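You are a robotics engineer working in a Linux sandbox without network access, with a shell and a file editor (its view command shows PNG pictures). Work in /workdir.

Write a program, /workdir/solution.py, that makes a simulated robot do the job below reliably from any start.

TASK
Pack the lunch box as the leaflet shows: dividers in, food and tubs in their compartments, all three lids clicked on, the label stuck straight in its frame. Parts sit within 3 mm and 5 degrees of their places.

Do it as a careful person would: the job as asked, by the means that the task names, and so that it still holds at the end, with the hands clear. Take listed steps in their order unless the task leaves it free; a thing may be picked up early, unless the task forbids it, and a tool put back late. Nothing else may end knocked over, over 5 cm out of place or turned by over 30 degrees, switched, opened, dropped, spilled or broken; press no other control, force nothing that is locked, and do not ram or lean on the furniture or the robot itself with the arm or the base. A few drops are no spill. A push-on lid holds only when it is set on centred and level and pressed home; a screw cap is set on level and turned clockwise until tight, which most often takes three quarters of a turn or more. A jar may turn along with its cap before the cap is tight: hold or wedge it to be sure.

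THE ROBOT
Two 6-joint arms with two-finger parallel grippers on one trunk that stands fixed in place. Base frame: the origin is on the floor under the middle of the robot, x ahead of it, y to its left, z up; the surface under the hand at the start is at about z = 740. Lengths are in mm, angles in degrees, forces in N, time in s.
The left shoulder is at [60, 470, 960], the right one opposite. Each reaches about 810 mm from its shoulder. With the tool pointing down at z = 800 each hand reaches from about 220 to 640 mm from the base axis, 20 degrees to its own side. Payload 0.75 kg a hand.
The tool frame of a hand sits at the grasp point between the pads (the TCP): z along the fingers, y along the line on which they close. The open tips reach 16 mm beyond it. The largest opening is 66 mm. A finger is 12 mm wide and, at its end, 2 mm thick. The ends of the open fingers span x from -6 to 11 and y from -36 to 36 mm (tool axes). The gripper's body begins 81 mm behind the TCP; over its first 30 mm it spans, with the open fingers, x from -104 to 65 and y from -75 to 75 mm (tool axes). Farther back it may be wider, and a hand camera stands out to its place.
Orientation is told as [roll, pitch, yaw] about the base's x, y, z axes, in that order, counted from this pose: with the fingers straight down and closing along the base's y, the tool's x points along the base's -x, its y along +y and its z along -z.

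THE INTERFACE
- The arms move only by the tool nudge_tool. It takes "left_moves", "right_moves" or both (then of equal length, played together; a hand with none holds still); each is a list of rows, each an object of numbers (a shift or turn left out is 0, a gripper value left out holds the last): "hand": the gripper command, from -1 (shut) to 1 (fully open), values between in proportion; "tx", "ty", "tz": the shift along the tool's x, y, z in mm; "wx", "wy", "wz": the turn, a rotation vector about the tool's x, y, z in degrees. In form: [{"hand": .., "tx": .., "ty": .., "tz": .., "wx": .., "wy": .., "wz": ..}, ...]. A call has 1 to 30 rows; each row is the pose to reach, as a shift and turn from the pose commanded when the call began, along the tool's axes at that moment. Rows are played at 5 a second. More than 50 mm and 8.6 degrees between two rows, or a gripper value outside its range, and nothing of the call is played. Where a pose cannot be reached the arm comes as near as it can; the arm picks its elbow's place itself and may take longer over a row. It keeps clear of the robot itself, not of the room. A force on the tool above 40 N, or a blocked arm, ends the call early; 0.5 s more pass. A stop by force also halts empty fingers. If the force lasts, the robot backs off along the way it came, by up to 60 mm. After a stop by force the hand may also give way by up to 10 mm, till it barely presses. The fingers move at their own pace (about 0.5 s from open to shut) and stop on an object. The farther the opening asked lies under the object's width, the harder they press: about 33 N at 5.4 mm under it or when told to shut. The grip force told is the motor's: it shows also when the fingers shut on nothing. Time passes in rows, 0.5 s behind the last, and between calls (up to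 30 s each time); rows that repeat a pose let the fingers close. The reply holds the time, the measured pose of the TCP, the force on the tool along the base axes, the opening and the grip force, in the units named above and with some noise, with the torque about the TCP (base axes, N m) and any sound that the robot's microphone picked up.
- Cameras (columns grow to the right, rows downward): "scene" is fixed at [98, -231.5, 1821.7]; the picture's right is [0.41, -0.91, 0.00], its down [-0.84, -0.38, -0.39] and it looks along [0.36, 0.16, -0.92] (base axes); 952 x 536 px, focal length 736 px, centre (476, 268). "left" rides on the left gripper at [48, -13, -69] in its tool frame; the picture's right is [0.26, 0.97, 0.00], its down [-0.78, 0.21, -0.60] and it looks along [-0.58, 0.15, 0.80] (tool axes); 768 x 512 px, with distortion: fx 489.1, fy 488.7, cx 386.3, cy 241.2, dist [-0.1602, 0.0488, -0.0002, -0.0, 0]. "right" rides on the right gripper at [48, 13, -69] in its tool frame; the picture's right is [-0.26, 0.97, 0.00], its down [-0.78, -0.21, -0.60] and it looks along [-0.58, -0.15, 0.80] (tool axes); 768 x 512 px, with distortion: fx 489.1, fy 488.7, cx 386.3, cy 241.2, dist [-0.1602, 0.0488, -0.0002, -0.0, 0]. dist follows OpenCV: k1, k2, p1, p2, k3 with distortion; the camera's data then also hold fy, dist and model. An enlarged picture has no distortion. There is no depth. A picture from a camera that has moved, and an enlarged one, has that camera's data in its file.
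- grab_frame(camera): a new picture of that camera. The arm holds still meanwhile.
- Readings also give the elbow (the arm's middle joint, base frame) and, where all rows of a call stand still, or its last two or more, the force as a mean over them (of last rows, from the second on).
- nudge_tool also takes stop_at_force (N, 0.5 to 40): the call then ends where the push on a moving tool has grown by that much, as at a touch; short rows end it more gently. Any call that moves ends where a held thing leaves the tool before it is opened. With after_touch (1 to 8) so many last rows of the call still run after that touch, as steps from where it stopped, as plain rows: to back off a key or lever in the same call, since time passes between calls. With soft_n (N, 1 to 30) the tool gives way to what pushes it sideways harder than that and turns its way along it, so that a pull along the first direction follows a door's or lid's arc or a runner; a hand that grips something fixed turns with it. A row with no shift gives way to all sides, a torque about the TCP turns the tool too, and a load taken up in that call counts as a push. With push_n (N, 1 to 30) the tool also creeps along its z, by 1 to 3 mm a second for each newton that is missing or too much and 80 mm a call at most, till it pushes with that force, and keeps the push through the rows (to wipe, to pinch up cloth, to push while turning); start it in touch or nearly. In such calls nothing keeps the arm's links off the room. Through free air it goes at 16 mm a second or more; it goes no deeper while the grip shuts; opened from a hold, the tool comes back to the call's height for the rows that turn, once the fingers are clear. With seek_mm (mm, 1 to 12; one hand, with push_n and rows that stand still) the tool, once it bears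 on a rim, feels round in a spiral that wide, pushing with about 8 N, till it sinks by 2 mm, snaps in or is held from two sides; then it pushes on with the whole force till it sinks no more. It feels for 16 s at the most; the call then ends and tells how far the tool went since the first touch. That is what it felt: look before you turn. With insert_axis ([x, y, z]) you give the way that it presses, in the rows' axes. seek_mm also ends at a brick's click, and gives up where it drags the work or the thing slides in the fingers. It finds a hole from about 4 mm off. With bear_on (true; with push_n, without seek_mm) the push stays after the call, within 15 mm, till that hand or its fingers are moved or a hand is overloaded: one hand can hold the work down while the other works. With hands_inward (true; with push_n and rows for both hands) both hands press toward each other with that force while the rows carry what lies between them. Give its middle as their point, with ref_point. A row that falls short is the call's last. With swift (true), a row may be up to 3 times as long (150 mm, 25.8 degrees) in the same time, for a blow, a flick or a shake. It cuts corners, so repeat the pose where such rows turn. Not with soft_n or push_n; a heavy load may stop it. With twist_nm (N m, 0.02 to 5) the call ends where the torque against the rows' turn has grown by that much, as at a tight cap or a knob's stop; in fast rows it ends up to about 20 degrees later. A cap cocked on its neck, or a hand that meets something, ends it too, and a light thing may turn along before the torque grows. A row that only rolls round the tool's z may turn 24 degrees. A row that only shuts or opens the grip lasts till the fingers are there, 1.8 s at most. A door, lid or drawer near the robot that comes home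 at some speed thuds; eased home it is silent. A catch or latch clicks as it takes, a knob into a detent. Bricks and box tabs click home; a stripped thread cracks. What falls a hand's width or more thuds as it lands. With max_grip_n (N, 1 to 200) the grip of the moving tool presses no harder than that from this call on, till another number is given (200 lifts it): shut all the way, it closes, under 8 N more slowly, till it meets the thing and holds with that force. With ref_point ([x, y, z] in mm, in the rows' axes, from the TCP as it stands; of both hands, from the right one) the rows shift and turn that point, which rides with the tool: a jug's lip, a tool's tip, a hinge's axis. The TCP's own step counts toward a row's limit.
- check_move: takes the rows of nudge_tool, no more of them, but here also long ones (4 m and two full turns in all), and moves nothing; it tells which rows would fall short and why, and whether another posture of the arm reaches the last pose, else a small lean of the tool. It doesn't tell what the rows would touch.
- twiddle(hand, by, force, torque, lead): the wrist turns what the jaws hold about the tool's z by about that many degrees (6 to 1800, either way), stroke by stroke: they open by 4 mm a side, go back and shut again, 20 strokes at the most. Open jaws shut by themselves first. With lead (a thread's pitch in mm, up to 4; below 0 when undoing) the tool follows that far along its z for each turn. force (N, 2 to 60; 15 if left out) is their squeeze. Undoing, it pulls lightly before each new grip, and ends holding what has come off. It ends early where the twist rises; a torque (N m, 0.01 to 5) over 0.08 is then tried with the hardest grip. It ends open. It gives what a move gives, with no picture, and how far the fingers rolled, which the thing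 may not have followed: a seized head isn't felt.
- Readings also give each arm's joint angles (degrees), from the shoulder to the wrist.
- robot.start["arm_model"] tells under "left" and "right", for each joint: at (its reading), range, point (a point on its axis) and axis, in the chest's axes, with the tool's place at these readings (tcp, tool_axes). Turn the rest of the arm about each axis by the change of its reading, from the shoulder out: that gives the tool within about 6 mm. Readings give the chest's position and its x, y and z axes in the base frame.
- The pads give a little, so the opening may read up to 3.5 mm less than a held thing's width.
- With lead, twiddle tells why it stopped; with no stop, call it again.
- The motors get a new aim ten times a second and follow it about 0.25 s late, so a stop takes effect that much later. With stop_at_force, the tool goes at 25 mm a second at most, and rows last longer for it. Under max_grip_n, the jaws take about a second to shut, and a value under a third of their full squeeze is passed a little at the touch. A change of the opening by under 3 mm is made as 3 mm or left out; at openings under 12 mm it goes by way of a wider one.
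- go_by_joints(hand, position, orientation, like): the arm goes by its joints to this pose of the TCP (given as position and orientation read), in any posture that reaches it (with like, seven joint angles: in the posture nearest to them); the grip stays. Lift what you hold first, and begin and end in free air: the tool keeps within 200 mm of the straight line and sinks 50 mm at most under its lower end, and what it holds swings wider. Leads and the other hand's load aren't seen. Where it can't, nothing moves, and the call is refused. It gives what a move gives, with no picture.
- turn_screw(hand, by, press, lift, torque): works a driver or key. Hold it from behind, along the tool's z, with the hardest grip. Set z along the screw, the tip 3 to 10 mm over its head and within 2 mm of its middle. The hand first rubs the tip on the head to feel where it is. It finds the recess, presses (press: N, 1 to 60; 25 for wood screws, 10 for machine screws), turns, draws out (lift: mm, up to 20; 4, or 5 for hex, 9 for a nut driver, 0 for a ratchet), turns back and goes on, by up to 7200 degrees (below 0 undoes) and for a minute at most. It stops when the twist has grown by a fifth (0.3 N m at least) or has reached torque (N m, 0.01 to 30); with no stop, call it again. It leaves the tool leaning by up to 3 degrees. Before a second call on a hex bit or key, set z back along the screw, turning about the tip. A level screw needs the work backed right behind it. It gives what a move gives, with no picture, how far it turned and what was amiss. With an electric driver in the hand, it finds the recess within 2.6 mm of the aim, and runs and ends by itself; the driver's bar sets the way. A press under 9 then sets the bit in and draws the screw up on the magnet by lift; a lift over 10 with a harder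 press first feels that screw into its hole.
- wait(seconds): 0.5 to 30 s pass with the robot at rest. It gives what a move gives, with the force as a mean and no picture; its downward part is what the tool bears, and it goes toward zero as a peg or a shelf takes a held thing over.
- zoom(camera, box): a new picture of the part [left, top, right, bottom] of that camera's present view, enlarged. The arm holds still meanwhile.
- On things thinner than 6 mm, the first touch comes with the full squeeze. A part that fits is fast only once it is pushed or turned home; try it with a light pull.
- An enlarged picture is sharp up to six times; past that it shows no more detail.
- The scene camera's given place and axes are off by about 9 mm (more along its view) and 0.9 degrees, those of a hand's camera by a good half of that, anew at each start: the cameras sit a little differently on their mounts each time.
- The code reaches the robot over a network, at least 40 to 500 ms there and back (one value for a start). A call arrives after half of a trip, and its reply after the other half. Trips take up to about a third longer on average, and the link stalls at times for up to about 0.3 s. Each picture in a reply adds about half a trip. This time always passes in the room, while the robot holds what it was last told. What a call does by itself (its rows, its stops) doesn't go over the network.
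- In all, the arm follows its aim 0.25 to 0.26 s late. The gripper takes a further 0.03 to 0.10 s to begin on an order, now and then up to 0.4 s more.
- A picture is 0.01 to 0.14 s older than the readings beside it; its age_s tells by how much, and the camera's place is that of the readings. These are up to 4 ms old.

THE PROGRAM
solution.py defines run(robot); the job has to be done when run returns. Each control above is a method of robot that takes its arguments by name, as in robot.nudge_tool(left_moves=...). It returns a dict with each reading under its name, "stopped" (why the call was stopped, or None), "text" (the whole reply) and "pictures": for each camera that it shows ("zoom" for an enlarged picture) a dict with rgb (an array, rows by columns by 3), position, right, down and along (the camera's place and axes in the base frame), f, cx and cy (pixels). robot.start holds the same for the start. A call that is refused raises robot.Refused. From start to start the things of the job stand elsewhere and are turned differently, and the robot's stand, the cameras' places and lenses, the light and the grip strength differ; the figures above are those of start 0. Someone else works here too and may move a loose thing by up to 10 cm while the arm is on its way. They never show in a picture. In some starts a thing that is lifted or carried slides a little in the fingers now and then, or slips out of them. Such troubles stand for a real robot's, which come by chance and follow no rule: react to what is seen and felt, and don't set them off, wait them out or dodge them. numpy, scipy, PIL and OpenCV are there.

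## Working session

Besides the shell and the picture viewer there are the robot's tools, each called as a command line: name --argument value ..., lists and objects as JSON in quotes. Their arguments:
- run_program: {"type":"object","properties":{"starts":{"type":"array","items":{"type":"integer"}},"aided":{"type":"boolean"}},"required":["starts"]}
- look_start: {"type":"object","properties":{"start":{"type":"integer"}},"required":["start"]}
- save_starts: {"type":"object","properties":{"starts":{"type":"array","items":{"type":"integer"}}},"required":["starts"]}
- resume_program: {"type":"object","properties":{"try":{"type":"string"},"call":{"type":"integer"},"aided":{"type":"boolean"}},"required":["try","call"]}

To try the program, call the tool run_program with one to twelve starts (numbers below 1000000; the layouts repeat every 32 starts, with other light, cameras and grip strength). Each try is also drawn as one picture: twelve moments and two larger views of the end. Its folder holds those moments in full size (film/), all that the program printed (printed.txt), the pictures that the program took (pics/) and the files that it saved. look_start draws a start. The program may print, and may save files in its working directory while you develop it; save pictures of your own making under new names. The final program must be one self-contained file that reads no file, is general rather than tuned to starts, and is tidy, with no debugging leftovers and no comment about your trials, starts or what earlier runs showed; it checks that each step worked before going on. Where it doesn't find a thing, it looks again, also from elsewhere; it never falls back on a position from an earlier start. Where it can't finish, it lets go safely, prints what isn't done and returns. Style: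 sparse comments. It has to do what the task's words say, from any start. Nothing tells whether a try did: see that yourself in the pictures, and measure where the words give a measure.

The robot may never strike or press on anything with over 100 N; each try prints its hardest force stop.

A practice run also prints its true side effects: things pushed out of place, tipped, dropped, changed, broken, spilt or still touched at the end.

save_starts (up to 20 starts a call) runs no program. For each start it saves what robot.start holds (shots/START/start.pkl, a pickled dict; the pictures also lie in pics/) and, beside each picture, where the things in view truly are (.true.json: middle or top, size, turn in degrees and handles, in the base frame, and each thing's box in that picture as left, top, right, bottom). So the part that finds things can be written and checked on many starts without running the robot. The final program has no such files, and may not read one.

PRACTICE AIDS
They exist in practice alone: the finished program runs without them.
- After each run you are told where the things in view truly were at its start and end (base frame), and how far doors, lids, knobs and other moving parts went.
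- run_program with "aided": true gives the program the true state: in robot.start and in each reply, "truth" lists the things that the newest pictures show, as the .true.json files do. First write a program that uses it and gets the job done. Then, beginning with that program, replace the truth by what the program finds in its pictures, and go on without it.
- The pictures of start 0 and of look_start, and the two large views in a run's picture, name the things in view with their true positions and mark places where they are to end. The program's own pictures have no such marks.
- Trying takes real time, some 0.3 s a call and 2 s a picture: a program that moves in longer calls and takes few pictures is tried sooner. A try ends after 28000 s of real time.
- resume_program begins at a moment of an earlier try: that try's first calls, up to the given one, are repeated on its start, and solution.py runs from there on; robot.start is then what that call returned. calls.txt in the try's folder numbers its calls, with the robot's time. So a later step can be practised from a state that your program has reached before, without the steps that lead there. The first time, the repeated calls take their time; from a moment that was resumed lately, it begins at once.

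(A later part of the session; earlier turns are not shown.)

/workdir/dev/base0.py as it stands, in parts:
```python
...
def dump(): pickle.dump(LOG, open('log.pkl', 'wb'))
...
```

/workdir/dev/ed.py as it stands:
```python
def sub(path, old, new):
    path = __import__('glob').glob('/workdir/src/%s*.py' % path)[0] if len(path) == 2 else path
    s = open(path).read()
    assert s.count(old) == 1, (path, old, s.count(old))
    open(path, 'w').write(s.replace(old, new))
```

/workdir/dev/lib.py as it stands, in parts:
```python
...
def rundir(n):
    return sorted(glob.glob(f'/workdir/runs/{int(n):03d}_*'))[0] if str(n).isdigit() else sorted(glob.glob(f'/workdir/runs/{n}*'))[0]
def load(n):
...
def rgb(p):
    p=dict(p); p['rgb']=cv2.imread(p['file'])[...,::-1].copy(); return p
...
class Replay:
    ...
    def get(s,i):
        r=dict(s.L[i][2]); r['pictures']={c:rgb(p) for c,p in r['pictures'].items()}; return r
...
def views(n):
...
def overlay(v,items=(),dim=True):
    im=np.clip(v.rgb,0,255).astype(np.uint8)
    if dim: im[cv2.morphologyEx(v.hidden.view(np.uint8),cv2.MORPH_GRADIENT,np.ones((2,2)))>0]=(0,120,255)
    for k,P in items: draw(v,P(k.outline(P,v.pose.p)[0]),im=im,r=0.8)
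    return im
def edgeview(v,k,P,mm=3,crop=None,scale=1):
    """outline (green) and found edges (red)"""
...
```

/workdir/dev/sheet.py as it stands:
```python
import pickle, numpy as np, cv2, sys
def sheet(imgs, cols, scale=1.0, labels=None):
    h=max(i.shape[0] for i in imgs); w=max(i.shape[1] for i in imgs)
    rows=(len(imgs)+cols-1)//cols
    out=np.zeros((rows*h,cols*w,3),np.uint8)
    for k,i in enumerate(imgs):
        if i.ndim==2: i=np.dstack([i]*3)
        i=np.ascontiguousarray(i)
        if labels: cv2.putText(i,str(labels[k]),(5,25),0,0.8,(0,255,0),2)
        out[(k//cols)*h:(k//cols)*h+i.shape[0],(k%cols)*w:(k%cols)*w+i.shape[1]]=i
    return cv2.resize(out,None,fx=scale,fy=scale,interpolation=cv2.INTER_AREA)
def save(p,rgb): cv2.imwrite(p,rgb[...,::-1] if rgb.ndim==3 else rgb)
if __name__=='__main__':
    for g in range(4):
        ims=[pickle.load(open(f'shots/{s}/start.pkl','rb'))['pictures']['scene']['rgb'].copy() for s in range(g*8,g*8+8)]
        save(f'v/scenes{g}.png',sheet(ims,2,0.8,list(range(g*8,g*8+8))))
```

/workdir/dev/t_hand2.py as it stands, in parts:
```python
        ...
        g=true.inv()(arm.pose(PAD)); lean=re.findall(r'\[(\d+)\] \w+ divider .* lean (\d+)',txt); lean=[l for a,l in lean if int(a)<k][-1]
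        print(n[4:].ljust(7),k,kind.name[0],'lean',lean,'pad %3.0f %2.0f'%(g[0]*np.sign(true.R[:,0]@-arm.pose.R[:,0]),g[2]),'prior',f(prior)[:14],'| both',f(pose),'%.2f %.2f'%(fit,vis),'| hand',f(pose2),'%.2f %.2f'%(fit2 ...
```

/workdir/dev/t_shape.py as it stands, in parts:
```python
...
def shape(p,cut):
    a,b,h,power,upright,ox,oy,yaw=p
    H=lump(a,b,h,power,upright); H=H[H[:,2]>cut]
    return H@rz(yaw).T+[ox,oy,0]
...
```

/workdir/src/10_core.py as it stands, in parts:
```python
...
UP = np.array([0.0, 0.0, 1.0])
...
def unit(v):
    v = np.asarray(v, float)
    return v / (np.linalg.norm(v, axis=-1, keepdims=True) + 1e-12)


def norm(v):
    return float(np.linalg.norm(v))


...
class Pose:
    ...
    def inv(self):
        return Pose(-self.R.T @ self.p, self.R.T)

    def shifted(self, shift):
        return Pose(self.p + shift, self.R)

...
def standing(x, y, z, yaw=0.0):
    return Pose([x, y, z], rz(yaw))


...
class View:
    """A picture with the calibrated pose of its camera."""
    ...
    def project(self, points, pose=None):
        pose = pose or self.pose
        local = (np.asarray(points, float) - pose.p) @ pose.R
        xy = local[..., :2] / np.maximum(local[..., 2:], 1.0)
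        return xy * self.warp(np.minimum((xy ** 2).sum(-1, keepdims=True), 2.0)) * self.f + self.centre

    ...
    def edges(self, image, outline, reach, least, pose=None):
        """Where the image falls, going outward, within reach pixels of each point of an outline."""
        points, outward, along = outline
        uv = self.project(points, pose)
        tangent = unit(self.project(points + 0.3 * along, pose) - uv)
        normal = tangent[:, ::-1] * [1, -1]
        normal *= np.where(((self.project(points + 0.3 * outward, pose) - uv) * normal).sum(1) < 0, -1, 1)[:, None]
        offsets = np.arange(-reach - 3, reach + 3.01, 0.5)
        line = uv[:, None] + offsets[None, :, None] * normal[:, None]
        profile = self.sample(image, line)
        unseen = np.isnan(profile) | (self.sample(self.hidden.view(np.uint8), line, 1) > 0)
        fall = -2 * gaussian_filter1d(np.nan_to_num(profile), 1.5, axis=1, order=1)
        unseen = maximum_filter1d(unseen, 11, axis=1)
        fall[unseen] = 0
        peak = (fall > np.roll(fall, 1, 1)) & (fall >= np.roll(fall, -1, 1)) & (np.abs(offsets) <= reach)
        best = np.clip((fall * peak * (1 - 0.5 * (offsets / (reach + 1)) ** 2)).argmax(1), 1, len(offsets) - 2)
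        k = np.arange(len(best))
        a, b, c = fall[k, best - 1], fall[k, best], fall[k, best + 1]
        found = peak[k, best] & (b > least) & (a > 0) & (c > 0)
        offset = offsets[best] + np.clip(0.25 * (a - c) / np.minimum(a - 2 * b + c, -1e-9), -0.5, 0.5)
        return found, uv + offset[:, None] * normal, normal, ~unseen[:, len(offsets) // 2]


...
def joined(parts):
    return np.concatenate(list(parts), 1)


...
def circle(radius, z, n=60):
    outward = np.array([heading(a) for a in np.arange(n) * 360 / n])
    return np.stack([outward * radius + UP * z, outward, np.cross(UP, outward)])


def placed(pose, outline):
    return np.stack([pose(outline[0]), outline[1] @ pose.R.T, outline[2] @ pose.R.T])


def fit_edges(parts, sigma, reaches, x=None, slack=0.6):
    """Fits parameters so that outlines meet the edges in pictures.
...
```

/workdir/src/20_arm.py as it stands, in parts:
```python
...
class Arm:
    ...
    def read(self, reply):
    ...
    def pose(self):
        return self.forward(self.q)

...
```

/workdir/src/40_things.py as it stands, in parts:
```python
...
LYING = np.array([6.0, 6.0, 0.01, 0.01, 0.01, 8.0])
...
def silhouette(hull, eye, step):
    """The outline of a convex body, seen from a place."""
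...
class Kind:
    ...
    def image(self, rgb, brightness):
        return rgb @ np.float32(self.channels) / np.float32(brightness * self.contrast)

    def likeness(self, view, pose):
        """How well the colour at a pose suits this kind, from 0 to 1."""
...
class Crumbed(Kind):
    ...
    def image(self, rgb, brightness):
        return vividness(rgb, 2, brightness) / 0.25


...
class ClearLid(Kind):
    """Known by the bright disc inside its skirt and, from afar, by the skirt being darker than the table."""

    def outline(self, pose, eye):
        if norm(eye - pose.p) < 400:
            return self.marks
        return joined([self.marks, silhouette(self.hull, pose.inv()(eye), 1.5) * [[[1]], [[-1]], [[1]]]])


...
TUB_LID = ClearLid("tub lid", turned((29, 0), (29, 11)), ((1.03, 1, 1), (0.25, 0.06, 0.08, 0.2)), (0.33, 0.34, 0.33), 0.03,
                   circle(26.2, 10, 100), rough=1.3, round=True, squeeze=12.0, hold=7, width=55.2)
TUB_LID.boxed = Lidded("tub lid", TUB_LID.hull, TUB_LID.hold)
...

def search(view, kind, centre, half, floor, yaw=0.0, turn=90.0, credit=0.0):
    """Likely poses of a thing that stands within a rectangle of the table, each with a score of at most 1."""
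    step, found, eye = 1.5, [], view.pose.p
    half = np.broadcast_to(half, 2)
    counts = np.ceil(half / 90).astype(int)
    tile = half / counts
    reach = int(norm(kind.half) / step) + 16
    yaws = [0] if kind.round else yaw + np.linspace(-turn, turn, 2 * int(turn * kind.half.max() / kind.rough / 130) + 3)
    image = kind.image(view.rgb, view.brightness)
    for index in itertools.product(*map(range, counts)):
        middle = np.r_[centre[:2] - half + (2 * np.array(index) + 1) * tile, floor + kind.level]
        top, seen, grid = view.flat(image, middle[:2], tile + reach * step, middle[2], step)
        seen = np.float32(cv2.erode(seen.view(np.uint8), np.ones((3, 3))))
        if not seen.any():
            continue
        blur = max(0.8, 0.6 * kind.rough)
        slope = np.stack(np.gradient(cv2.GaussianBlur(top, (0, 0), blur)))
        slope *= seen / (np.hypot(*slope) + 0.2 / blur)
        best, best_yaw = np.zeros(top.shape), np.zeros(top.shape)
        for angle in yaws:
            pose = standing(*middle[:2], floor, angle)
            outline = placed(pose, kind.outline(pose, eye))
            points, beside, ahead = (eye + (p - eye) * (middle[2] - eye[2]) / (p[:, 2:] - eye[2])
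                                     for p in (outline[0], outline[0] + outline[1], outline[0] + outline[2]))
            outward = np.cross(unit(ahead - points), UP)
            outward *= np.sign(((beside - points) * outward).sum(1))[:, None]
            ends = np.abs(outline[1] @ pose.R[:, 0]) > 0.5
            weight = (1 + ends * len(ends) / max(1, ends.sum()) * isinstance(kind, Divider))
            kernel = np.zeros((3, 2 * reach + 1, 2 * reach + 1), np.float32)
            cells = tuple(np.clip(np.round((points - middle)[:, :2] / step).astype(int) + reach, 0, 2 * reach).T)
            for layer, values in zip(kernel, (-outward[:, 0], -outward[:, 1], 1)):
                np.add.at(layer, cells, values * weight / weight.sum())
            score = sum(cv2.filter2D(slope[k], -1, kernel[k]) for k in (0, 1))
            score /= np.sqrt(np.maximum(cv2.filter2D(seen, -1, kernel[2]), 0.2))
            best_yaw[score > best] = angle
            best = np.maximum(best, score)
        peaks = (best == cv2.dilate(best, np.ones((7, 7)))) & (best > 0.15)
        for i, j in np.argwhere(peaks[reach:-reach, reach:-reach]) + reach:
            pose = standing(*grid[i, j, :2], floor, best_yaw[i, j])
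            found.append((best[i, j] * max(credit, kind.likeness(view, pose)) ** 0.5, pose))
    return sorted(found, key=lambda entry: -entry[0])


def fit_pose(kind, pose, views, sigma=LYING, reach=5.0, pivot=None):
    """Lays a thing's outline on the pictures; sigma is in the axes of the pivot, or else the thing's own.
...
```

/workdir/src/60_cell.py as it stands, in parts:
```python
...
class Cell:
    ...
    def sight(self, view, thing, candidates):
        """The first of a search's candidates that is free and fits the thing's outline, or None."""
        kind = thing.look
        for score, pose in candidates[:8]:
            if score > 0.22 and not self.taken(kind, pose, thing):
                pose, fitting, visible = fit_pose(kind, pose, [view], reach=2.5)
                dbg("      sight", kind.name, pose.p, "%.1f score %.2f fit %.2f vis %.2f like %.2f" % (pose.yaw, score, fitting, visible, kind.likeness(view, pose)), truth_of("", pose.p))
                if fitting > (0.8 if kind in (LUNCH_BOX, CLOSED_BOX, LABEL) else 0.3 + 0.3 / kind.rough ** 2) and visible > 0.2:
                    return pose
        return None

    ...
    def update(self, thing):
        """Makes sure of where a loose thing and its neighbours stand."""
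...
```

```bash
cd /workdir; cat > dev/t_look.py <<'E'
exec(open('/workdir/dev/lib.py').read())
import re
# t_look.py scale run,call,KIND ... : the view with the outline at the last sighting and the truth
ims=[]
for a in sys.argv[2:]:
    n,k,kind=a.split(','); k=int(k); kind=globals()[kind]; v=views(n)[k]
    m=[m for m in re.finditer(r'\[(\d+)\]       sight %s \[(.*?)\] (\S+)'%kind.name,open(rundir(n)+'/dev.txt').read()) if int(m[1])<k][-1]
    P=standing(*map(float,m[2].split()),float(m[3])); ims.append(overlay(v,[(kind,P)]))
    c=search(v,kind,P.p,14,P.p[2],P.yaw,0,0.35); print(a,'dist %.0f'%norm(v.pose.p-P.p),[(round(float(s),2),(p.p-P.p)[:2].round(1),round(kind.likeness(v,p),2)) for s,p in c[:2]],[np.round(fit_pose(kind,p,[v],reach=2.5)[1:],2) for s,p in c[:2]])
save('v/a.png',sheet(ims,2 if len(ims)<5 else 3,float(sys.argv[1]),[a[4:] for a in sys.argv[2:]]))
E
python3 dev/t_look.py 0.66 041_start8,440,TUB_LID 041_start17,456,TUB_LID 041_start26,548,TUB_LID 041_start26,595,TUB_LID 041_start18,500,TUB_LID 041_start18,520,TUB_LID
```

```text
041_start8,440,TUB_LID dist 135 [] []
041_start17,456,TUB_LID dist 137 [(0.12, array([ 1. , -9.5]), 0.36), (0.12, array([-12.5,   1. ]), 0.47)] [array([0.34, 1.  ]), array([0.29, 1.  ])]
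041_start26,548,TUB_LID dist 136 [] []
041_start26,595,TUB_LID dist 140 [(0.31, array([-11. ,   2.5]), 0.39)] [array([0.39, 1.  ])]
041_start18,500,TUB_LID dist 144 [(0.22, array([-3.5, -2. ]), 0.25)] [array([0.52, 1.  ])]
041_start18,520,TUB_LID dist 157 [(0.15, array([-2. , -0.5]), 0.29)] [array([0.53, 1.  ])]
```

View /workdir/v/a.png

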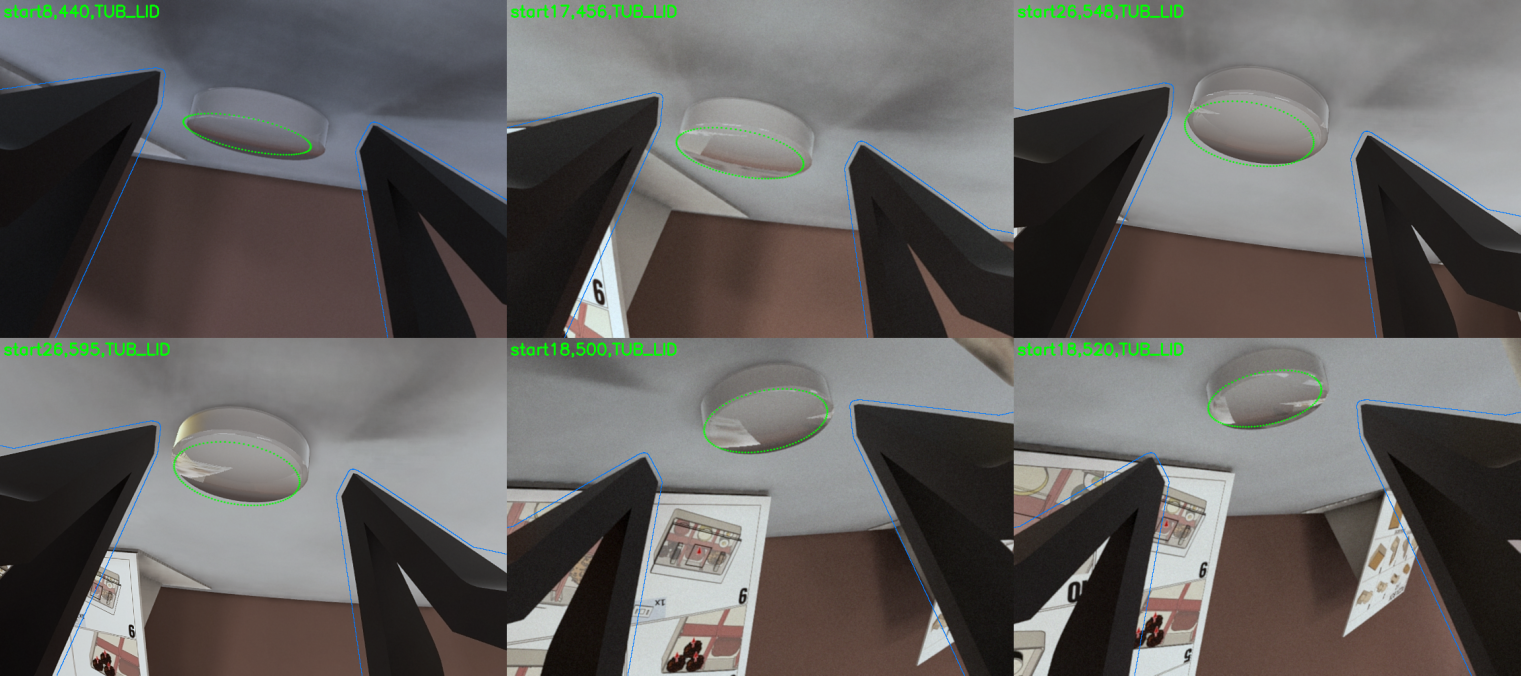

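```bash
cd /workdir; cat > dev/t_lid.py <<'E'
exec(open('/workdir/dev/lib.py').read())
import re
def cases():
    for d in sorted(glob.glob('runs/041_*'))+sorted(glob.glob('runs/038_start0')):
        n=d[5:]; txt=open(d+'/dev.txt').read(); V=None; seen=[]
        for m in re.finditer(r'\[(\d+)\] tub lid (left|right) (boxed|relay)',txt):
            V=V or views(n); L=load(n); k=min(c for c in V if c>int(m[1]))
            if L[k][1].get('camera')=='scene': continue
            s=[x for x in re.finditer(r'\[(\d+)\]       sight tub lid \[(.*?)\] (\S+)',txt) if int(x[1])<=int(m[1])][-1]
            P=standing(*map(float,s[2].split()))
            if P.p[2]>745 or any(norm(P.p-q)<5 for q in seen): continue
            seen.append(P.p); yield n,k,V[k],P
C=list(cases()); pickle.dump([(n,k,vars(v),P.p) for n,k,v,P in C],open('/tmp/lids.pkl','wb'))
ims=[]
for n,k,v,P in C:
    el=np.degrees(np.arcsin(unit(v.pose.p-P.p)[2])); u=v.project(P.p+5*UP).astype(int); lo=np.clip(u-[170,120],0,v.size-[340,240])
    im=v.rgb[lo[1]:lo[1]+240,lo[0]:lo[0]+340]; im=np.clip((im/np.median(im)-1)*300+128,0,255).astype(np.uint8); ims.append((el,im,'%s %d %.0f'%(n[9:],k,el)))
ims.sort(key=lambda e:e[0]); print(len(ims))
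save('v/a.png',sheet([e[1] for e in ims],5,0.9,[e[2] for e in ims]))
E
python3 dev/t_lid.py
```

```text
32
```

View /workdir/v/a.png

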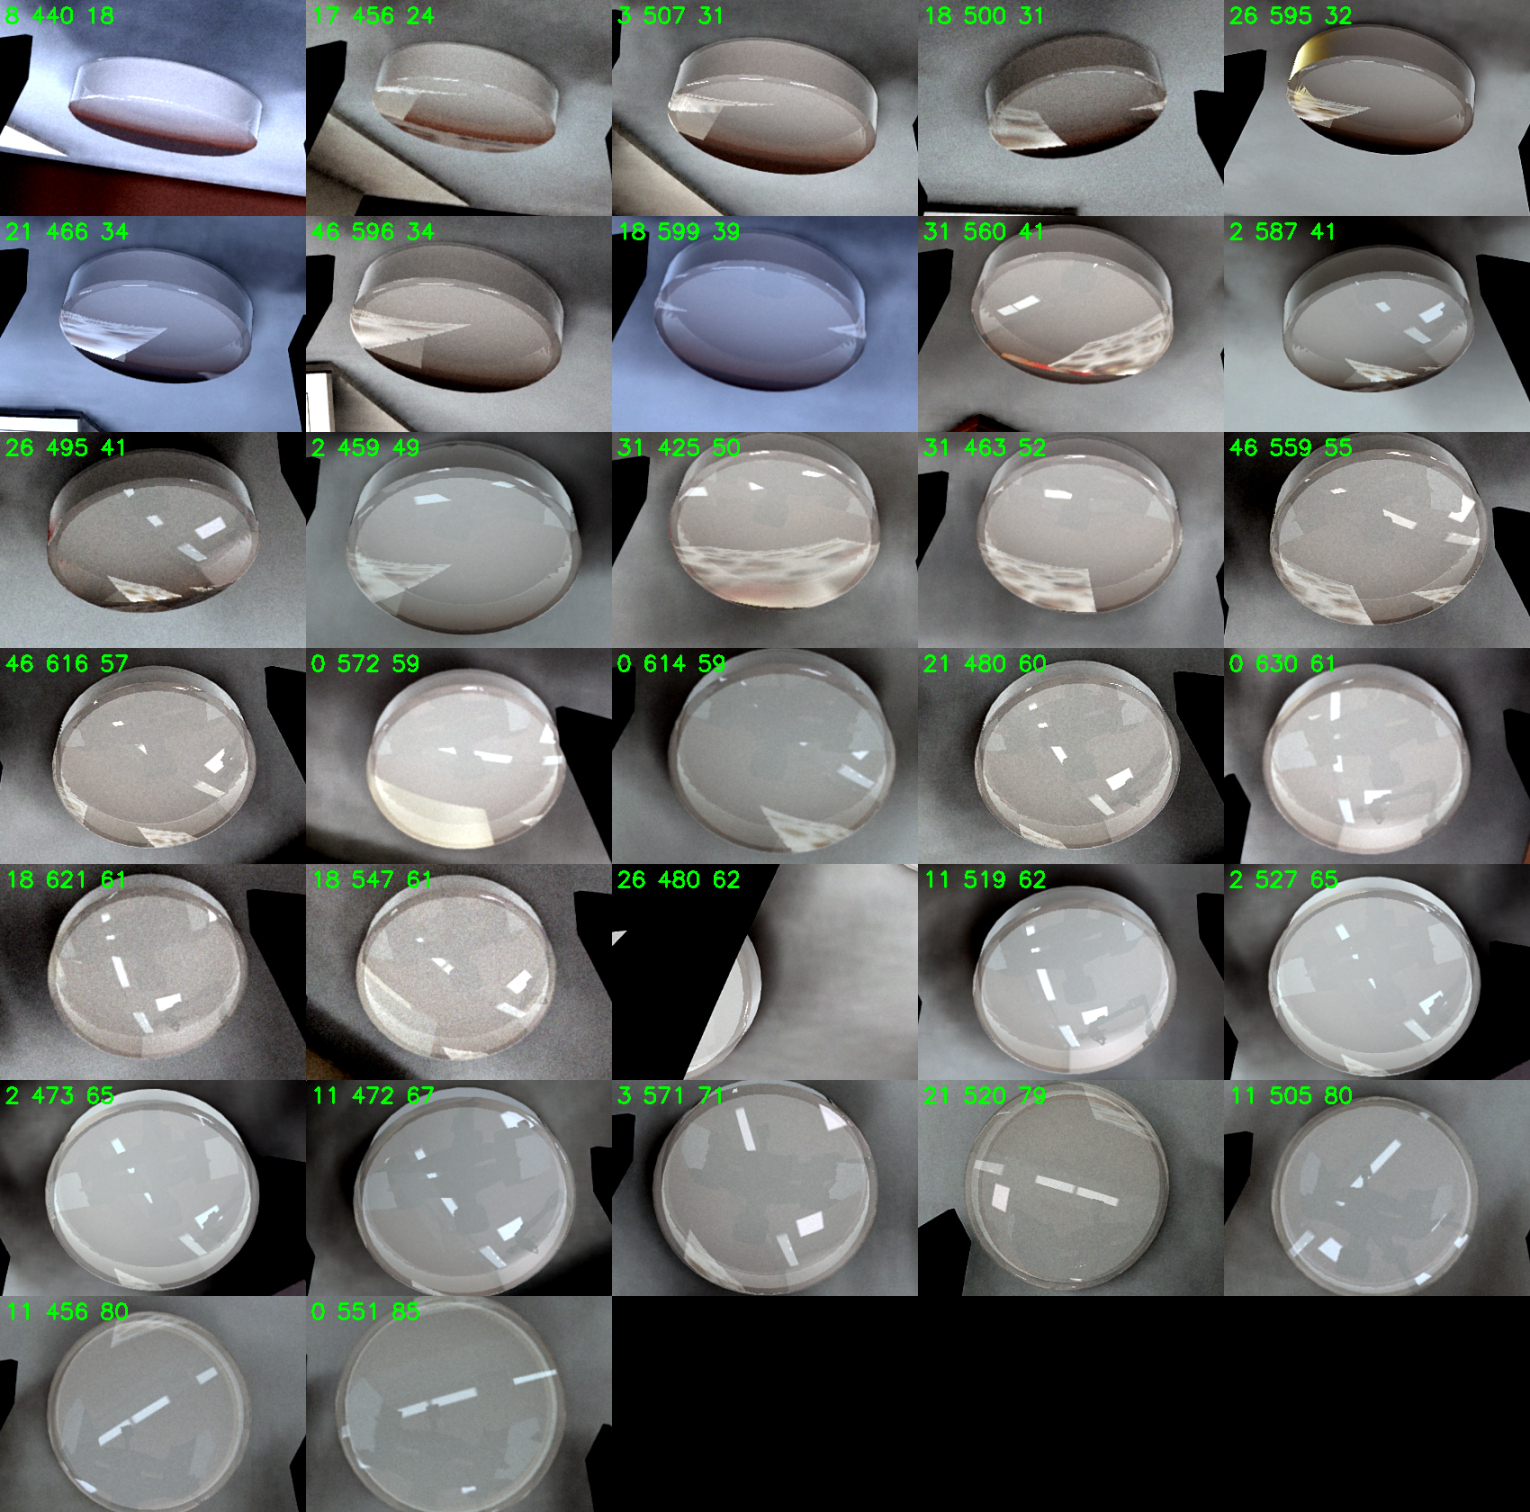

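```bash
cd /workdir; python3 - <<'E'
exec(open('dev/ed.py').read())
sub('40','''    """Known by the bright disc inside its skirt and, from afar, by the skirt being darker than the table."""

    def outline(self, pose, eye):
        if norm(eye - pose.p) < 400:
            return self.marks
        return joined([self.marks, silhouette(self.hull, pose.inv()(eye), 1.5) * [[[1]], [[-1]], [[1]]]])
''','''    """Known by the bright disc inside its skirt. From afar all the skirt is darker than the table, aslant its far side."""

    def outline(self, pose, eye):
        eye = pose.inv()(eye)
        skirt = silhouette(self.hull, eye, 1.5)
        if norm(eye) > 400:
            return joined([self.marks, skirt * [[[1]], [[-1]], [[1]]]])
        if unit(eye)[2] > 0.72:
            return self.marks
        skirt[1, skirt[0, :, 2] > self.height - 0.1] *= -1
        return joined([self.marks[:, self.marks[1] @ eye > 0], skirt])
''')
E
cat > dev/t_lid2.py <<'E'
exec(open('/workdir/dev/lib.py').read())
ims=[]; R=[]
for n,k,d,p in pickle.load(open('/tmp/lids.pkl','rb')):
    v=View.__new__(View); v.__dict__.update(d); P=standing(*p); el=np.degrees(np.arcsin(unit(v.pose.p-P.p)[2])); R.append((el,n,k,v,P))
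for el,n,k,v,P in sorted(R,key=lambda e:e[0])[:15]:
    c=search(v,TUB_LID,P.p,14,P.p[2],0,0,0.35)
    if not c: print(n,k,'none'); continue
    pose,f,vis=fit_pose(TUB_LID,c[0][1],[v],reach=2.5); p2,f2,_=fit_pose(TUB_LID,c[0][1],[v],LYING+[0,0,2.5,0,0,0],reach=2.5)
    print(n[9:],k,'el %.0f'%el,[round(float(s),2) for s,_ in c[:2]],'like %.2f'%TUB_LID.likeness(v,pose),pose.p-P.p,'%.2f %.2f'%(f,vis),'| z free',p2.p-P.p,'%.2f'%f2)
    im=edgeview(v,TUB_LID,p2,1.3,crop=300); o=np.zeros((230,300,3),np.uint8); o[:im.shape[0],:im.shape[1]]=im[:230]; ims.append(o)
save('v/a.png',sheet(ims,5,1.0,list(range(15))))
E
python3 dev/t_lid2.py
```

```text
8 440 el 18 [0.21, 0.2] like 0.03 [ 3.44  2.54 -0.01] 0.65 1.00 | z free [ 4.42  2.24 -0.72] 0.75
17 456 el 24 [0.16, 0.16] like 0.43 [-12.27  -1.15  -0.  ] 0.24 0.86 | z free [-12.89  -0.97   0.71] 0.23
3 507 el 31 [0.45] like 0.08 [ 5.43  0.27 -0.  ] 0.80 1.00 | z free [ 6.03  0.05 -0.54] 0.87
18 500 el 31 [0.17, 0.11] like 0.13 [ 0.32  1.69 -0.  ] 0.49 1.00 | z free [ 5.11  5.84 -4.06] 0.86
26 595 el 32 [0.25, 0.13] like 0.11 [-3.76  2.64 -0.  ] 0.46 1.00 | z free [ 2.16 -0.17 -4.78] 0.87
21 466 el 34 [0.35, 0.15] like 0.04 [ 1.92  0.3  -0.  ] 0.56 1.00 | z free [ 6.1  -1.64 -3.43] 0.85
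46 596 el 34 [0.39, 0.13] like 0.22 [ 3.1  -1.86 -0.  ] 0.64 1.00 | z free [ 4.29 -2.41 -1.02] 0.71
18 599 el 39 [0.39, 0.19] like 0.13 [ 1.26 -1.57 -0.  ] 0.41 1.00 | z free [ 4.77 -2.12 -4.16] 0.73
31 560 el 41 [0.38] like 0.34 [-2.25  2.91 -0.  ] 0.59 1.00 | z free [ 0.76 -0.98 -4.65] 0.88
2 587 el 41 [0.6] like 0.74 [ 0.95  2.13 -0.  ] 0.59 1.00 | z free [ 2.52  5.65 -3.56] 0.95
26 495 el 41 [0.53, 0.17] like 0.40 [ 0.7   1.14 -0.  ] 0.59 1.00 | z free [ 2.29  4.5  -3.52] 0.92
2 459 el 49 [0.59, 0.32] like 0.54 [2.35 0.37 0.  ] 0.66 1.00 | z free [0.12 1.35 2.7 ] 0.74
31 425 el 50 [0.69, 0.12] like 0.61 [-2.82  4.67  0.  ] 0.70 1.00 | z free [-6.4   4.72  4.16] 0.76
31 463 el 52 [0.67] like 0.66 [-1.68  0.91  0.  ] 0.80 1.00 | z free [-2.99  0.9   1.1 ] 0.77
46 559 el 55 [0.73, 0.1] like 0.79 [-0.11 -0.1  -0.  ] 0.94 1.00 | z free [ 0.93  0.73 -1.72] 0.93
```

View /workdir/v/a.png

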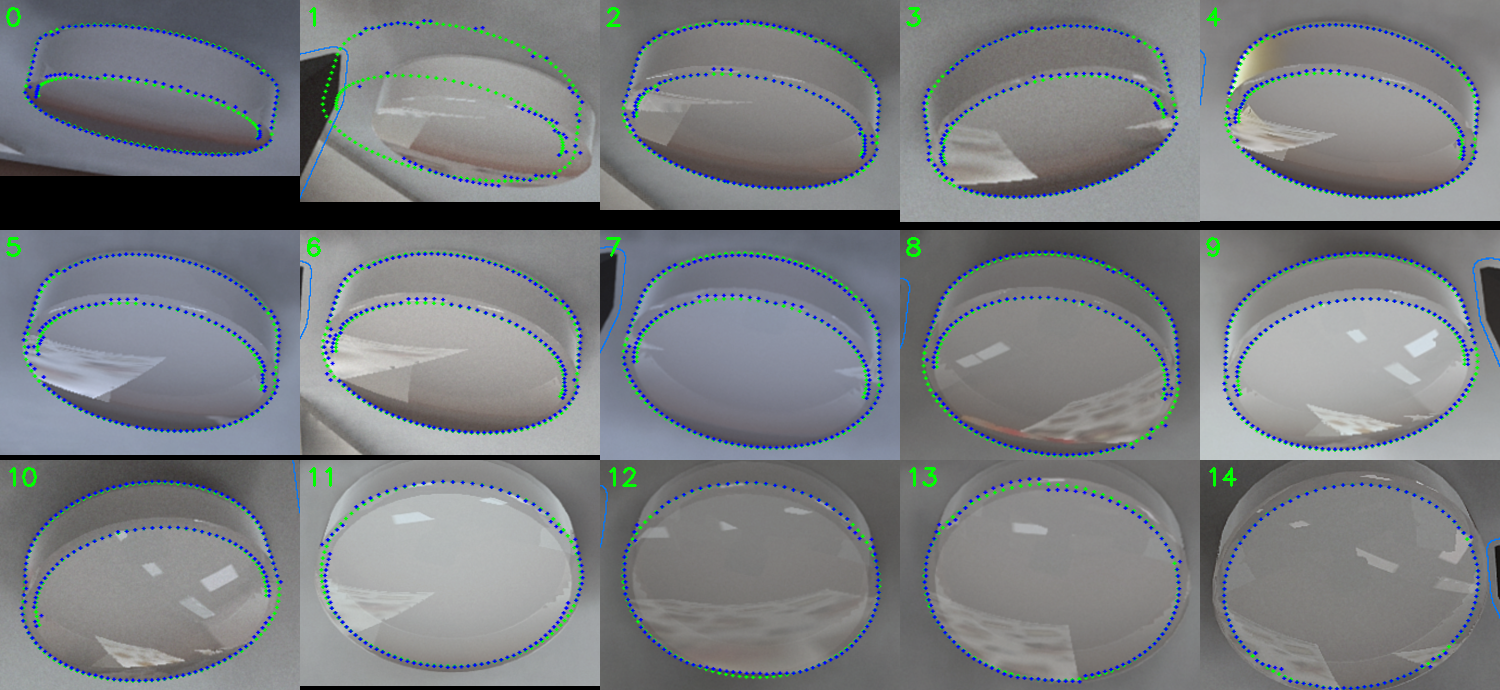

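```bash
cd /workdir; python3 - <<'E'
exec(open('dev/ed.py').read())
sub('10','''        """Where the image falls, going outward, within reach pixels of each point of an outline."""
''','''        """Where the image falls, going outward, within reach pixels of each point of an outline.

        At points with no outward direction a rise counts as well.
        """
''')
sub('10','''        unseen = maximum_filter1d(unseen, 11, axis=1)
''','''        fall = np.where(outward.any(1)[:, None], fall, np.abs(fall))
        unseen = maximum_filter1d(unseen, 11, axis=1)
''')
sub('40','''    """Known by the bright disc inside its skirt. From afar all the skirt is darker than the table, aslant its far side."""
''','''    """From afar a bright disc in a dark skirt. From close by its edges are bright or dark by what they mirror."""
''')
sub('40','''        eye = pose.inv()(eye)
        skirt = silhouette(self.hull, eye, 1.5)
        if norm(eye) > 400:
            return joined([self.marks, skirt * [[[1]], [[-1]], [[1]]]])
        if unit(eye)[2] > 0.72:
            return self.marks
        skirt[1, skirt[0, :, 2] > self.height - 0.1] *= -1
        return joined([self.marks[:, self.marks[1] @ eye > 0], skirt])
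''','''        far = norm(eye - pose.p) > 400
        return joined([self.marks, silhouette(self.hull, pose.inv()(eye), 1.5) * [[[1]], [[-1 * far]], [[1]]]])
''')
sub('40','''        slope *= seen / (np.hypot(*slope) + 0.2 / blur)
''','''        slope *= seen / (np.hypot(*slope) + 0.2 / blur)
        layers = [*slope, *doubled(*slope)]
''')
sub('40','''            outward = np.cross(unit(ahead - points), UP)
            outward *= np.sign(((beside - points) * outward).sum(1))[:, None]
''','''            across = np.cross(unit(ahead - points), UP).T[:2]
            sense = np.sign(((beside - points).T[:2] * across).sum(0))
''')
sub('40','''            kernel = np.zeros((3, 2 * reach + 1, 2 * reach + 1), np.float32)
''','''            kernel = np.zeros((5, 2 * reach + 1, 2 * reach + 1), np.float32)
''')
sub('40','''zip(kernel, (-outward[:, 0], -outward[:, 1], 1)):''','''zip(kernel, (*(-sense * across), *doubled(*across * (sense == 0)), 1)):''')
sub('40','''            score = sum(cv2.filter2D(slope[k], -1, kernel[k]) for k in (0, 1))
            score /= np.sqrt(np.maximum(cv2.filter2D(seen, -1, kernel[2]), 0.2))
''','''            score = sum(cv2.filter2D(layer, -1, part) for layer, part in zip(layers, kernel) if part.any())
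            score /= np.sqrt(np.maximum(cv2.filter2D(seen, -1, kernel[4]), 0.2))
''')
sub('40','''def search(view,''','''def doubled(x, y):
    """The vector at twice the angle, which is the same for its opposite."""
    return np.array([x * x - y * y, 2 * x * y]) / (np.hypot(x, y) + np.float32(1e-6))


def search(view,''')
E
cat > dev/t_lid3.py <<'E'
exec(open('/workdir/dev/lib.py').read())
R=[]
for n,k,d,p in pickle.load(open('/tmp/lids.pkl','rb')):
    v=View.__new__(View); v.__dict__.update(d); P=standing(*p); el=np.degrees(np.arcsin(unit(v.pose.p-P.p)[2])); R.append((el,n,k,v,P))
for el,n,k,v,P in sorted(R,key=lambda e:e[0]):
    c=search(v,TUB_LID,P.p,14,P.p[2],0,0,0.35)
    if not c: print(n,k,'none'); continue
    pose,f,vis=fit_pose(TUB_LID,c[0][1],[v],LYING+[0,0,2.5,0,0,0],reach=2.5)
    img=cv2.GaussianBlur(TUB_LID.image(v.rgb,v.brightness),(0,0),0.9); s=silhouette(TUB_LID.hull,pose.inv()(v.pose.p),1.5)
    def o(x):
        a=s.copy(); a[0,:,:2]*=1+x[3]/29; a[0,:,2]*=1+x[6]/11; a[1]=0
        return placed(pose.shifted(x[:3]),joined([circle(26.2+x[4],10+x[5],100),a]))
    x,_,h,m=fit_edges([(v,img,0.3,o)],[3,3,.01,1,1,1,1],(5,4,3,3),np.array([0,0,0,0,0,0,0.]))
    pose=standing(*(v.pose.p+(pose.p-v.pose.p)*(v.pose.p[2]-740)/(v.pose.p[2]-pose.p[2]))); k0=(v.pose.p[2]-740)/(v.pose.p[2]-(c[0][1].p[2]))
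    x2,_,h,m=fit_edges([(v,img,0.3,o)],[3,3,.01,1.5,1.5,1,1],(7,5,3,3))
    print(n[9:],k,'el %.0f'%el,[round(float(s),2) for s,_ in c[:2]],'%.2f'%f,pose.p-P.p,'R r zi h',x2[3:]+[29,26.2,10,11],h,m)
E
python3 dev/t_lid3.py
```

```text
8 440 el 18 [0.16] 0.60 [2.73 2.88 0.  ] R r zi h [28.38 25.92  9.21 11.03] 125 200
17 456 el 24 [0.13, 0.13] 0.54 [-3.42  2.46  0.  ] R r zi h [27.1  26.06  8.94 10.12] 129 204
3 507 el 31 [0.39, 0.38] 0.70 [4.64 0.61 0.  ] R r zi h [28.56 27.01  9.25 11.07] 139 208
18 500 el 31 [0.31] 0.62 [-1.68  0.07  0.  ] R r zi h [27.06 25.31  9.59 11.63] 126 208
26 595 el 32 [0.29] 0.62 [-6.41  3.47  0.  ] R r zi h [27.4  25.68  8.44 10.11] 142 209
21 466 el 34 [0.35, 0.22] 0.62 [-0.37  1.29  0.  ] R r zi h [27.41 26.05  9.89 11.58] 135 210
46 596 el 34 [0.36, 0.22] 0.70 [ 2.67 -1.74  0.  ] R r zi h [29.01 26.64  9.72  9.97] 160 210
18 599 el 39 [0.36] 0.56 [-1.42 -1.    0.  ] R r zi h [27.   26.42 10.29 11.46] 159 213
31 560 el 41 [0.43, 0.14] 0.35 [-7.96 10.27  0.  ] R r zi h [28.46 25.99  9.5  11.78] 64 216
2 587 el 41 [0.5, 0.09] 0.57 [-0.26  0.42  0.  ] R r zi h [27.91 27.07  9.19 10.45] 162 214
26 495 el 41 [0.48, 0.11] 0.51 [-1.18 -0.37  0.  ] R r zi h [27.06 25.53 11.37 12.88] 113 215
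2 459 el 49 [0.53] 0.81 [ 4.03 -0.1   0.  ] R r zi h [28.18 25.88 10.63 10.56] 204 217
31 425 el 50 [0.5] 0.59 [-2.28  2.38  0.  ] R r zi h [27.57 25.3  10.38 10.26] 176 219
31 463 el 52 [0.49, 0.19] 0.74 [-1.93  2.1   0.  ] R r zi h [27.55 25.3  10.44 10.06] 192 219
46 559 el 55 [0.58] 0.86 [-0.3  -0.19  0.  ] R r zi h [27.87 25.55 10.48 10.37] 189 213
46 616 el 57 [0.49, 0.16] 0.86 [2.22 2.24 0.  ] R r zi h [27.8  25.44 10.3   9.85] 209 221
0 572 el 59 [0.52, 0.18] 0.98 [2.93 2.71 0.  ] R r zi h [27.86 26.22 12.27 10.36] 165 199
0 614 el 59 [0.66] 0.75 [-1.74  4.11  0.  ] R r zi h [28.25 25.83 10.57  9.88] 203 222
21 480 el 60 [0.64] 0.92 [-0.24  2.65  0.  ] R r zi h [28.32 26.01 10.61 10.81] 208 222
0 630 el 61 [0.63] 0.96 [2.92 3.58 0.  ] R r zi h [27.84 25.5  10.47 10.53] 214 222
18 621 el 61 [0.55] 0.59 [ 1.25 -4.19  0.  ] R r zi h [28.77 26.21  9.18 10.79] 101 214
18 547 el 61 [0.52, 0.16] 0.92 [1.57 0.11 0.  ] R r zi h [27.56 25.25 10.39 10.3 ] 202 222
26 480 el 62 [0.24] 0.55 [-0.79 -3.01  0.  ] R r zi h [27.66 26.43 13.53 10.55] 36 64
11 519 el 62 [0.62, 0.09] 0.94 [0.49 5.07 0.  ] R r zi h [27.94 25.6  10.49 10.44] 210 222
2 527 el 65 [0.68, 0.31] 0.99 [2.61 2.75 0.  ] R r zi h [28.04 25.71 10.64 10.8 ] 219 223
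2 473 el 65 [0.66] 0.99 [1.88 2.34 0.  ] R r zi h [28.06 25.71 10.57 10.68] 215 219
11 472 el 67 [0.77, 0.16] 0.94 [0.78 3.73 0.  ] R r zi h [27.85 25.56 10.78 10.79] 202 223
3 571 el 71 [0.75] 0.94 [0.13 1.17 0.  ] R r zi h [28.13 25.77 10.86 10.61] 209 224
21 520 el 79 [0.6, 0.2] 0.87 [-0.04  1.7   0.  ] R r zi h [28.05 25.64 11.11  9.74] 201 223
11 505 el 80 [0.71] 0.95 [-2.03  2.79  0.  ] R r zi h [27.72 25.37 10.6  10.18] 212 225
11 456 el 80 [0.64] 0.97 [-2.12  2.58  0.  ] R r zi h [27.61 25.41 10.44 10.33] 212 226
0 551 el 85 [0.63, 0.36] 0.93 [-0.63  2.41  0.  ] R r zi h [27.92 25.93 10.   10.85] 186 227
```

```bash
cd /workdir; python3 - <<'E'
exec(open('dev/ed.py').read())
sub('40','''silhouette(self.hull, pose.inv()(eye), 1.5) * [[[1]], [[-1 * far]], [[1]]]])
''','''silhouette(self.hull * 0.965, pose.inv()(eye), 1.5) * [[[1]], [[-1 * far]], [[1]]]])

    def likeness(self, view, pose):
        return super().likeness(view, pose) if norm(view.pose.p - pose.p) > 400 else 1.0
''')
sub('40','circle(26.2, 10, 100)','circle(25.7, 10.5, 100)')
E
cat > dev/t_lid2.py <<'E'
exec(open('/workdir/dev/lib.py').read())
ims=[]; R=[]
for n,k,d,p in pickle.load(open('/tmp/lids.pkl','rb')):
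    v=View.__new__(View); v.__dict__.update(d); P=standing(*p); el=np.degrees(np.arcsin(unit(v.pose.p-P.p)[2])); R.append((el,n,k,v,P))
for el,n,k,v,P in sorted(R,key=lambda e:e[0]):
    c=search(v,TUB_LID,P.p,14,P.p[2],0,0,0.35)
    if not c: print(n,k,'none'); continue
    pose,f,vis=fit_pose(TUB_LID,c[0][1],[v],reach=2.5); p2,f2,_=fit_pose(TUB_LID,c[0][1],[v],LYING+[0,0,2.5,0,0,0],reach=2.5)
    e=search(v,TUB_LID,P.p+70*v.pose.R[:,1]*[1,1,0]*-1,14,740,0,0,0.35); e=[(round(float(s),2),round(fit_pose(TUB_LID,q,[v],reach=2.5)[1],2)) for s,q in e[:1]]
    print(n[9:],k,'el %.0f'%el,[round(float(s),2) for s,_ in c[:2]],(pose.p-P.p)[:2],'%.2f %.2f'%(f,vis),'| z free',p2.p-P.p,'%.2f'%f2,'empty',e)
    im=edgeview(v,TUB_LID,pose,1.3,crop=300); o=np.zeros((230,300,3),np.uint8); o[:im.shape[0],:im.shape[1]]=im[:230]; ims.append(o)
save('v/a.png',sheet(ims[:10],5,1.0,list(range(15))))
E
python3 dev/t_lid2.py
```

```text
8 440 el 18 [0.16] [2.2  3.04] 0.52 1.00 | z free [0.62 3.68 0.76] 0.55 empty [(0.36, 0.42)]
17 456 el 24 [0.21] [ 0.07 -7.01] 0.32 1.00 | z free [-0.6  -6.65  0.28] 0.35 empty [(0.27, 0.32)]
3 507 el 31 [0.6, 0.52] [3.92 0.93] 0.55 1.00 | z free [2.21 1.6  1.32] 0.75 empty [(0.27, 0.28)]
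18 500 el 31 [0.48] [-1.4  -0.02] 0.50 1.00 | z free [-1.18  0.57 -0.41] 0.56 empty [(0.17, 0.31)]
26 595 el 32 [0.45] [-6.98  3.13] 0.44 1.00 | z free [-2.69  1.93 -2.04] 0.73 empty []
21 466 el 34 [0.56] [0.61 0.93] 0.66 1.00 | z free [ 1.24  0.62 -0.46] 0.66 empty [(0.2, 0.23)]
46 596 el 34 [0.55, 0.19] [ 2.48 -1.57] 0.71 1.00 | z free [ 0.25 -0.45  1.34] 0.70 empty []
18 599 el 39 [0.62, 0.48] [-1.2  -1.09] 0.69 1.00 | z free [ 0.93 -1.47 -1.51] 0.80 empty [(0.28, 0.1)]
31 560 el 41 [0.62, 0.62] [-8.39 11.34] 0.40 1.00 | z free [-8.43 11.33  0.06] 0.40 empty [(0.21, 0.28)]
2 587 el 41 [0.57] [0.67 1.49] 0.91 1.00 | z free [ 0.85  1.87 -0.41] 0.92 empty []
26 495 el 41 [0.53] [0.5  0.63] 0.85 1.00 | z free [ 0.77  1.24 -0.71] 0.87 empty []
2 459 el 49 [0.7] [3.42 0.01] 0.97 1.00 | z free [3.02 0.12 0.48] 0.97 empty []
31 425 el 50 [0.75] [-2.64  3.15] 0.62 1.00 | z free [-1.74  2.97 -1.69] 0.79 empty []
31 463 el 52 [0.68] [-2.19  2.03] 0.63 1.00 | z free [-1.07  2.   -1.78] 0.86 empty []
46 559 el 55 [0.72] [-0.4  -0.31] 0.89 0.97 | z free [-0.13 -0.12 -0.58] 0.94 empty []
46 616 el 57 [0.77, 0.26] [2.12 2.12] 0.86 1.00 | z free [ 2.56  2.68 -1.27] 0.96 empty [(0.16, 0.32)]
0 572 el 59 [0.82] [2.71 2.65] 0.98 0.91 | z free [ 3.19  2.79 -0.82] 0.97 empty []
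0 614 el 59 [0.77] [-2.16  3.8 ] 0.96 1.00 | z free [-2.28  3.68  0.39] 0.94 empty [(0.19, 0.25)]
21 480 el 60 [0.79] [-0.41  2.33] 0.95 1.00 | z free [-0.61  1.71  1.29] 0.98 empty [(0.25, 0.43)]
0 630 el 61 [0.89, 0.16] [2.91 3.38] 0.96 1.00 | z free [ 2.94  3.71 -0.62] 0.98 empty [(0.28, 0.22)]
18 621 el 61 [0.8] [1.77 0.1 ] 0.77 1.00 | z free [ 2.    1.11 -2.07] 0.90 empty [(0.27, 0.55)]
18 547 el 61 [0.78, 0.26] [1.44 0.03] 0.82 1.00 | z free [ 2.15  0.7  -1.94] 0.96 empty [(0.2, 0.46)]
26 480 el 62 [0.4] [-1.14 -3.57] 0.65 0.29 | z free [-1.13 -3.59  0.06] 0.65 empty []
11 519 el 62 [0.89, 0.16] [0.46 4.83] 0.96 1.00 | z free [ 0.48  4.99 -0.34] 0.98 empty [(0.26, 0.27)]
2 527 el 65 [0.87] [2.51 2.58] 1.00 1.00 | z free [2.42 2.43 0.4 ] 1.00 empty []
2 473 el 65 [0.87] [1.79 2.17] 0.99 0.98 | z free [1.71 2.04 0.34] 0.99 empty []
11 472 el 67 [0.87] [0.72 3.61] 0.94 1.00 | z free [ 0.77  3.71 -0.28] 0.95 empty []
3 571 el 71 [0.87] [0.16 1.06] 0.98 1.00 | z free [0.08 0.89 0.51] 0.99 empty []
21 520 el 79 [0.72, 0.27] [-0.07  1.56] 0.92 0.98 | z free [-0.06  1.57 -0.19] 0.97 empty []
11 505 el 80 [0.84] [-2.07  2.75] 0.86 1.00 | z free [-2.23  2.91 -1.51] 0.95 empty [(0.22, 0.15)]
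11 456 el 80 [0.82] [-2.12  2.63] 0.80 1.00 | z free [-2.14  2.37 -1.88] 0.98 empty []
0 551 el 85 [0.81, 0.41] [-0.6   2.46] 0.94 1.00 | z free [-0.61  2.46 -0.16] 0.96 empty []
```

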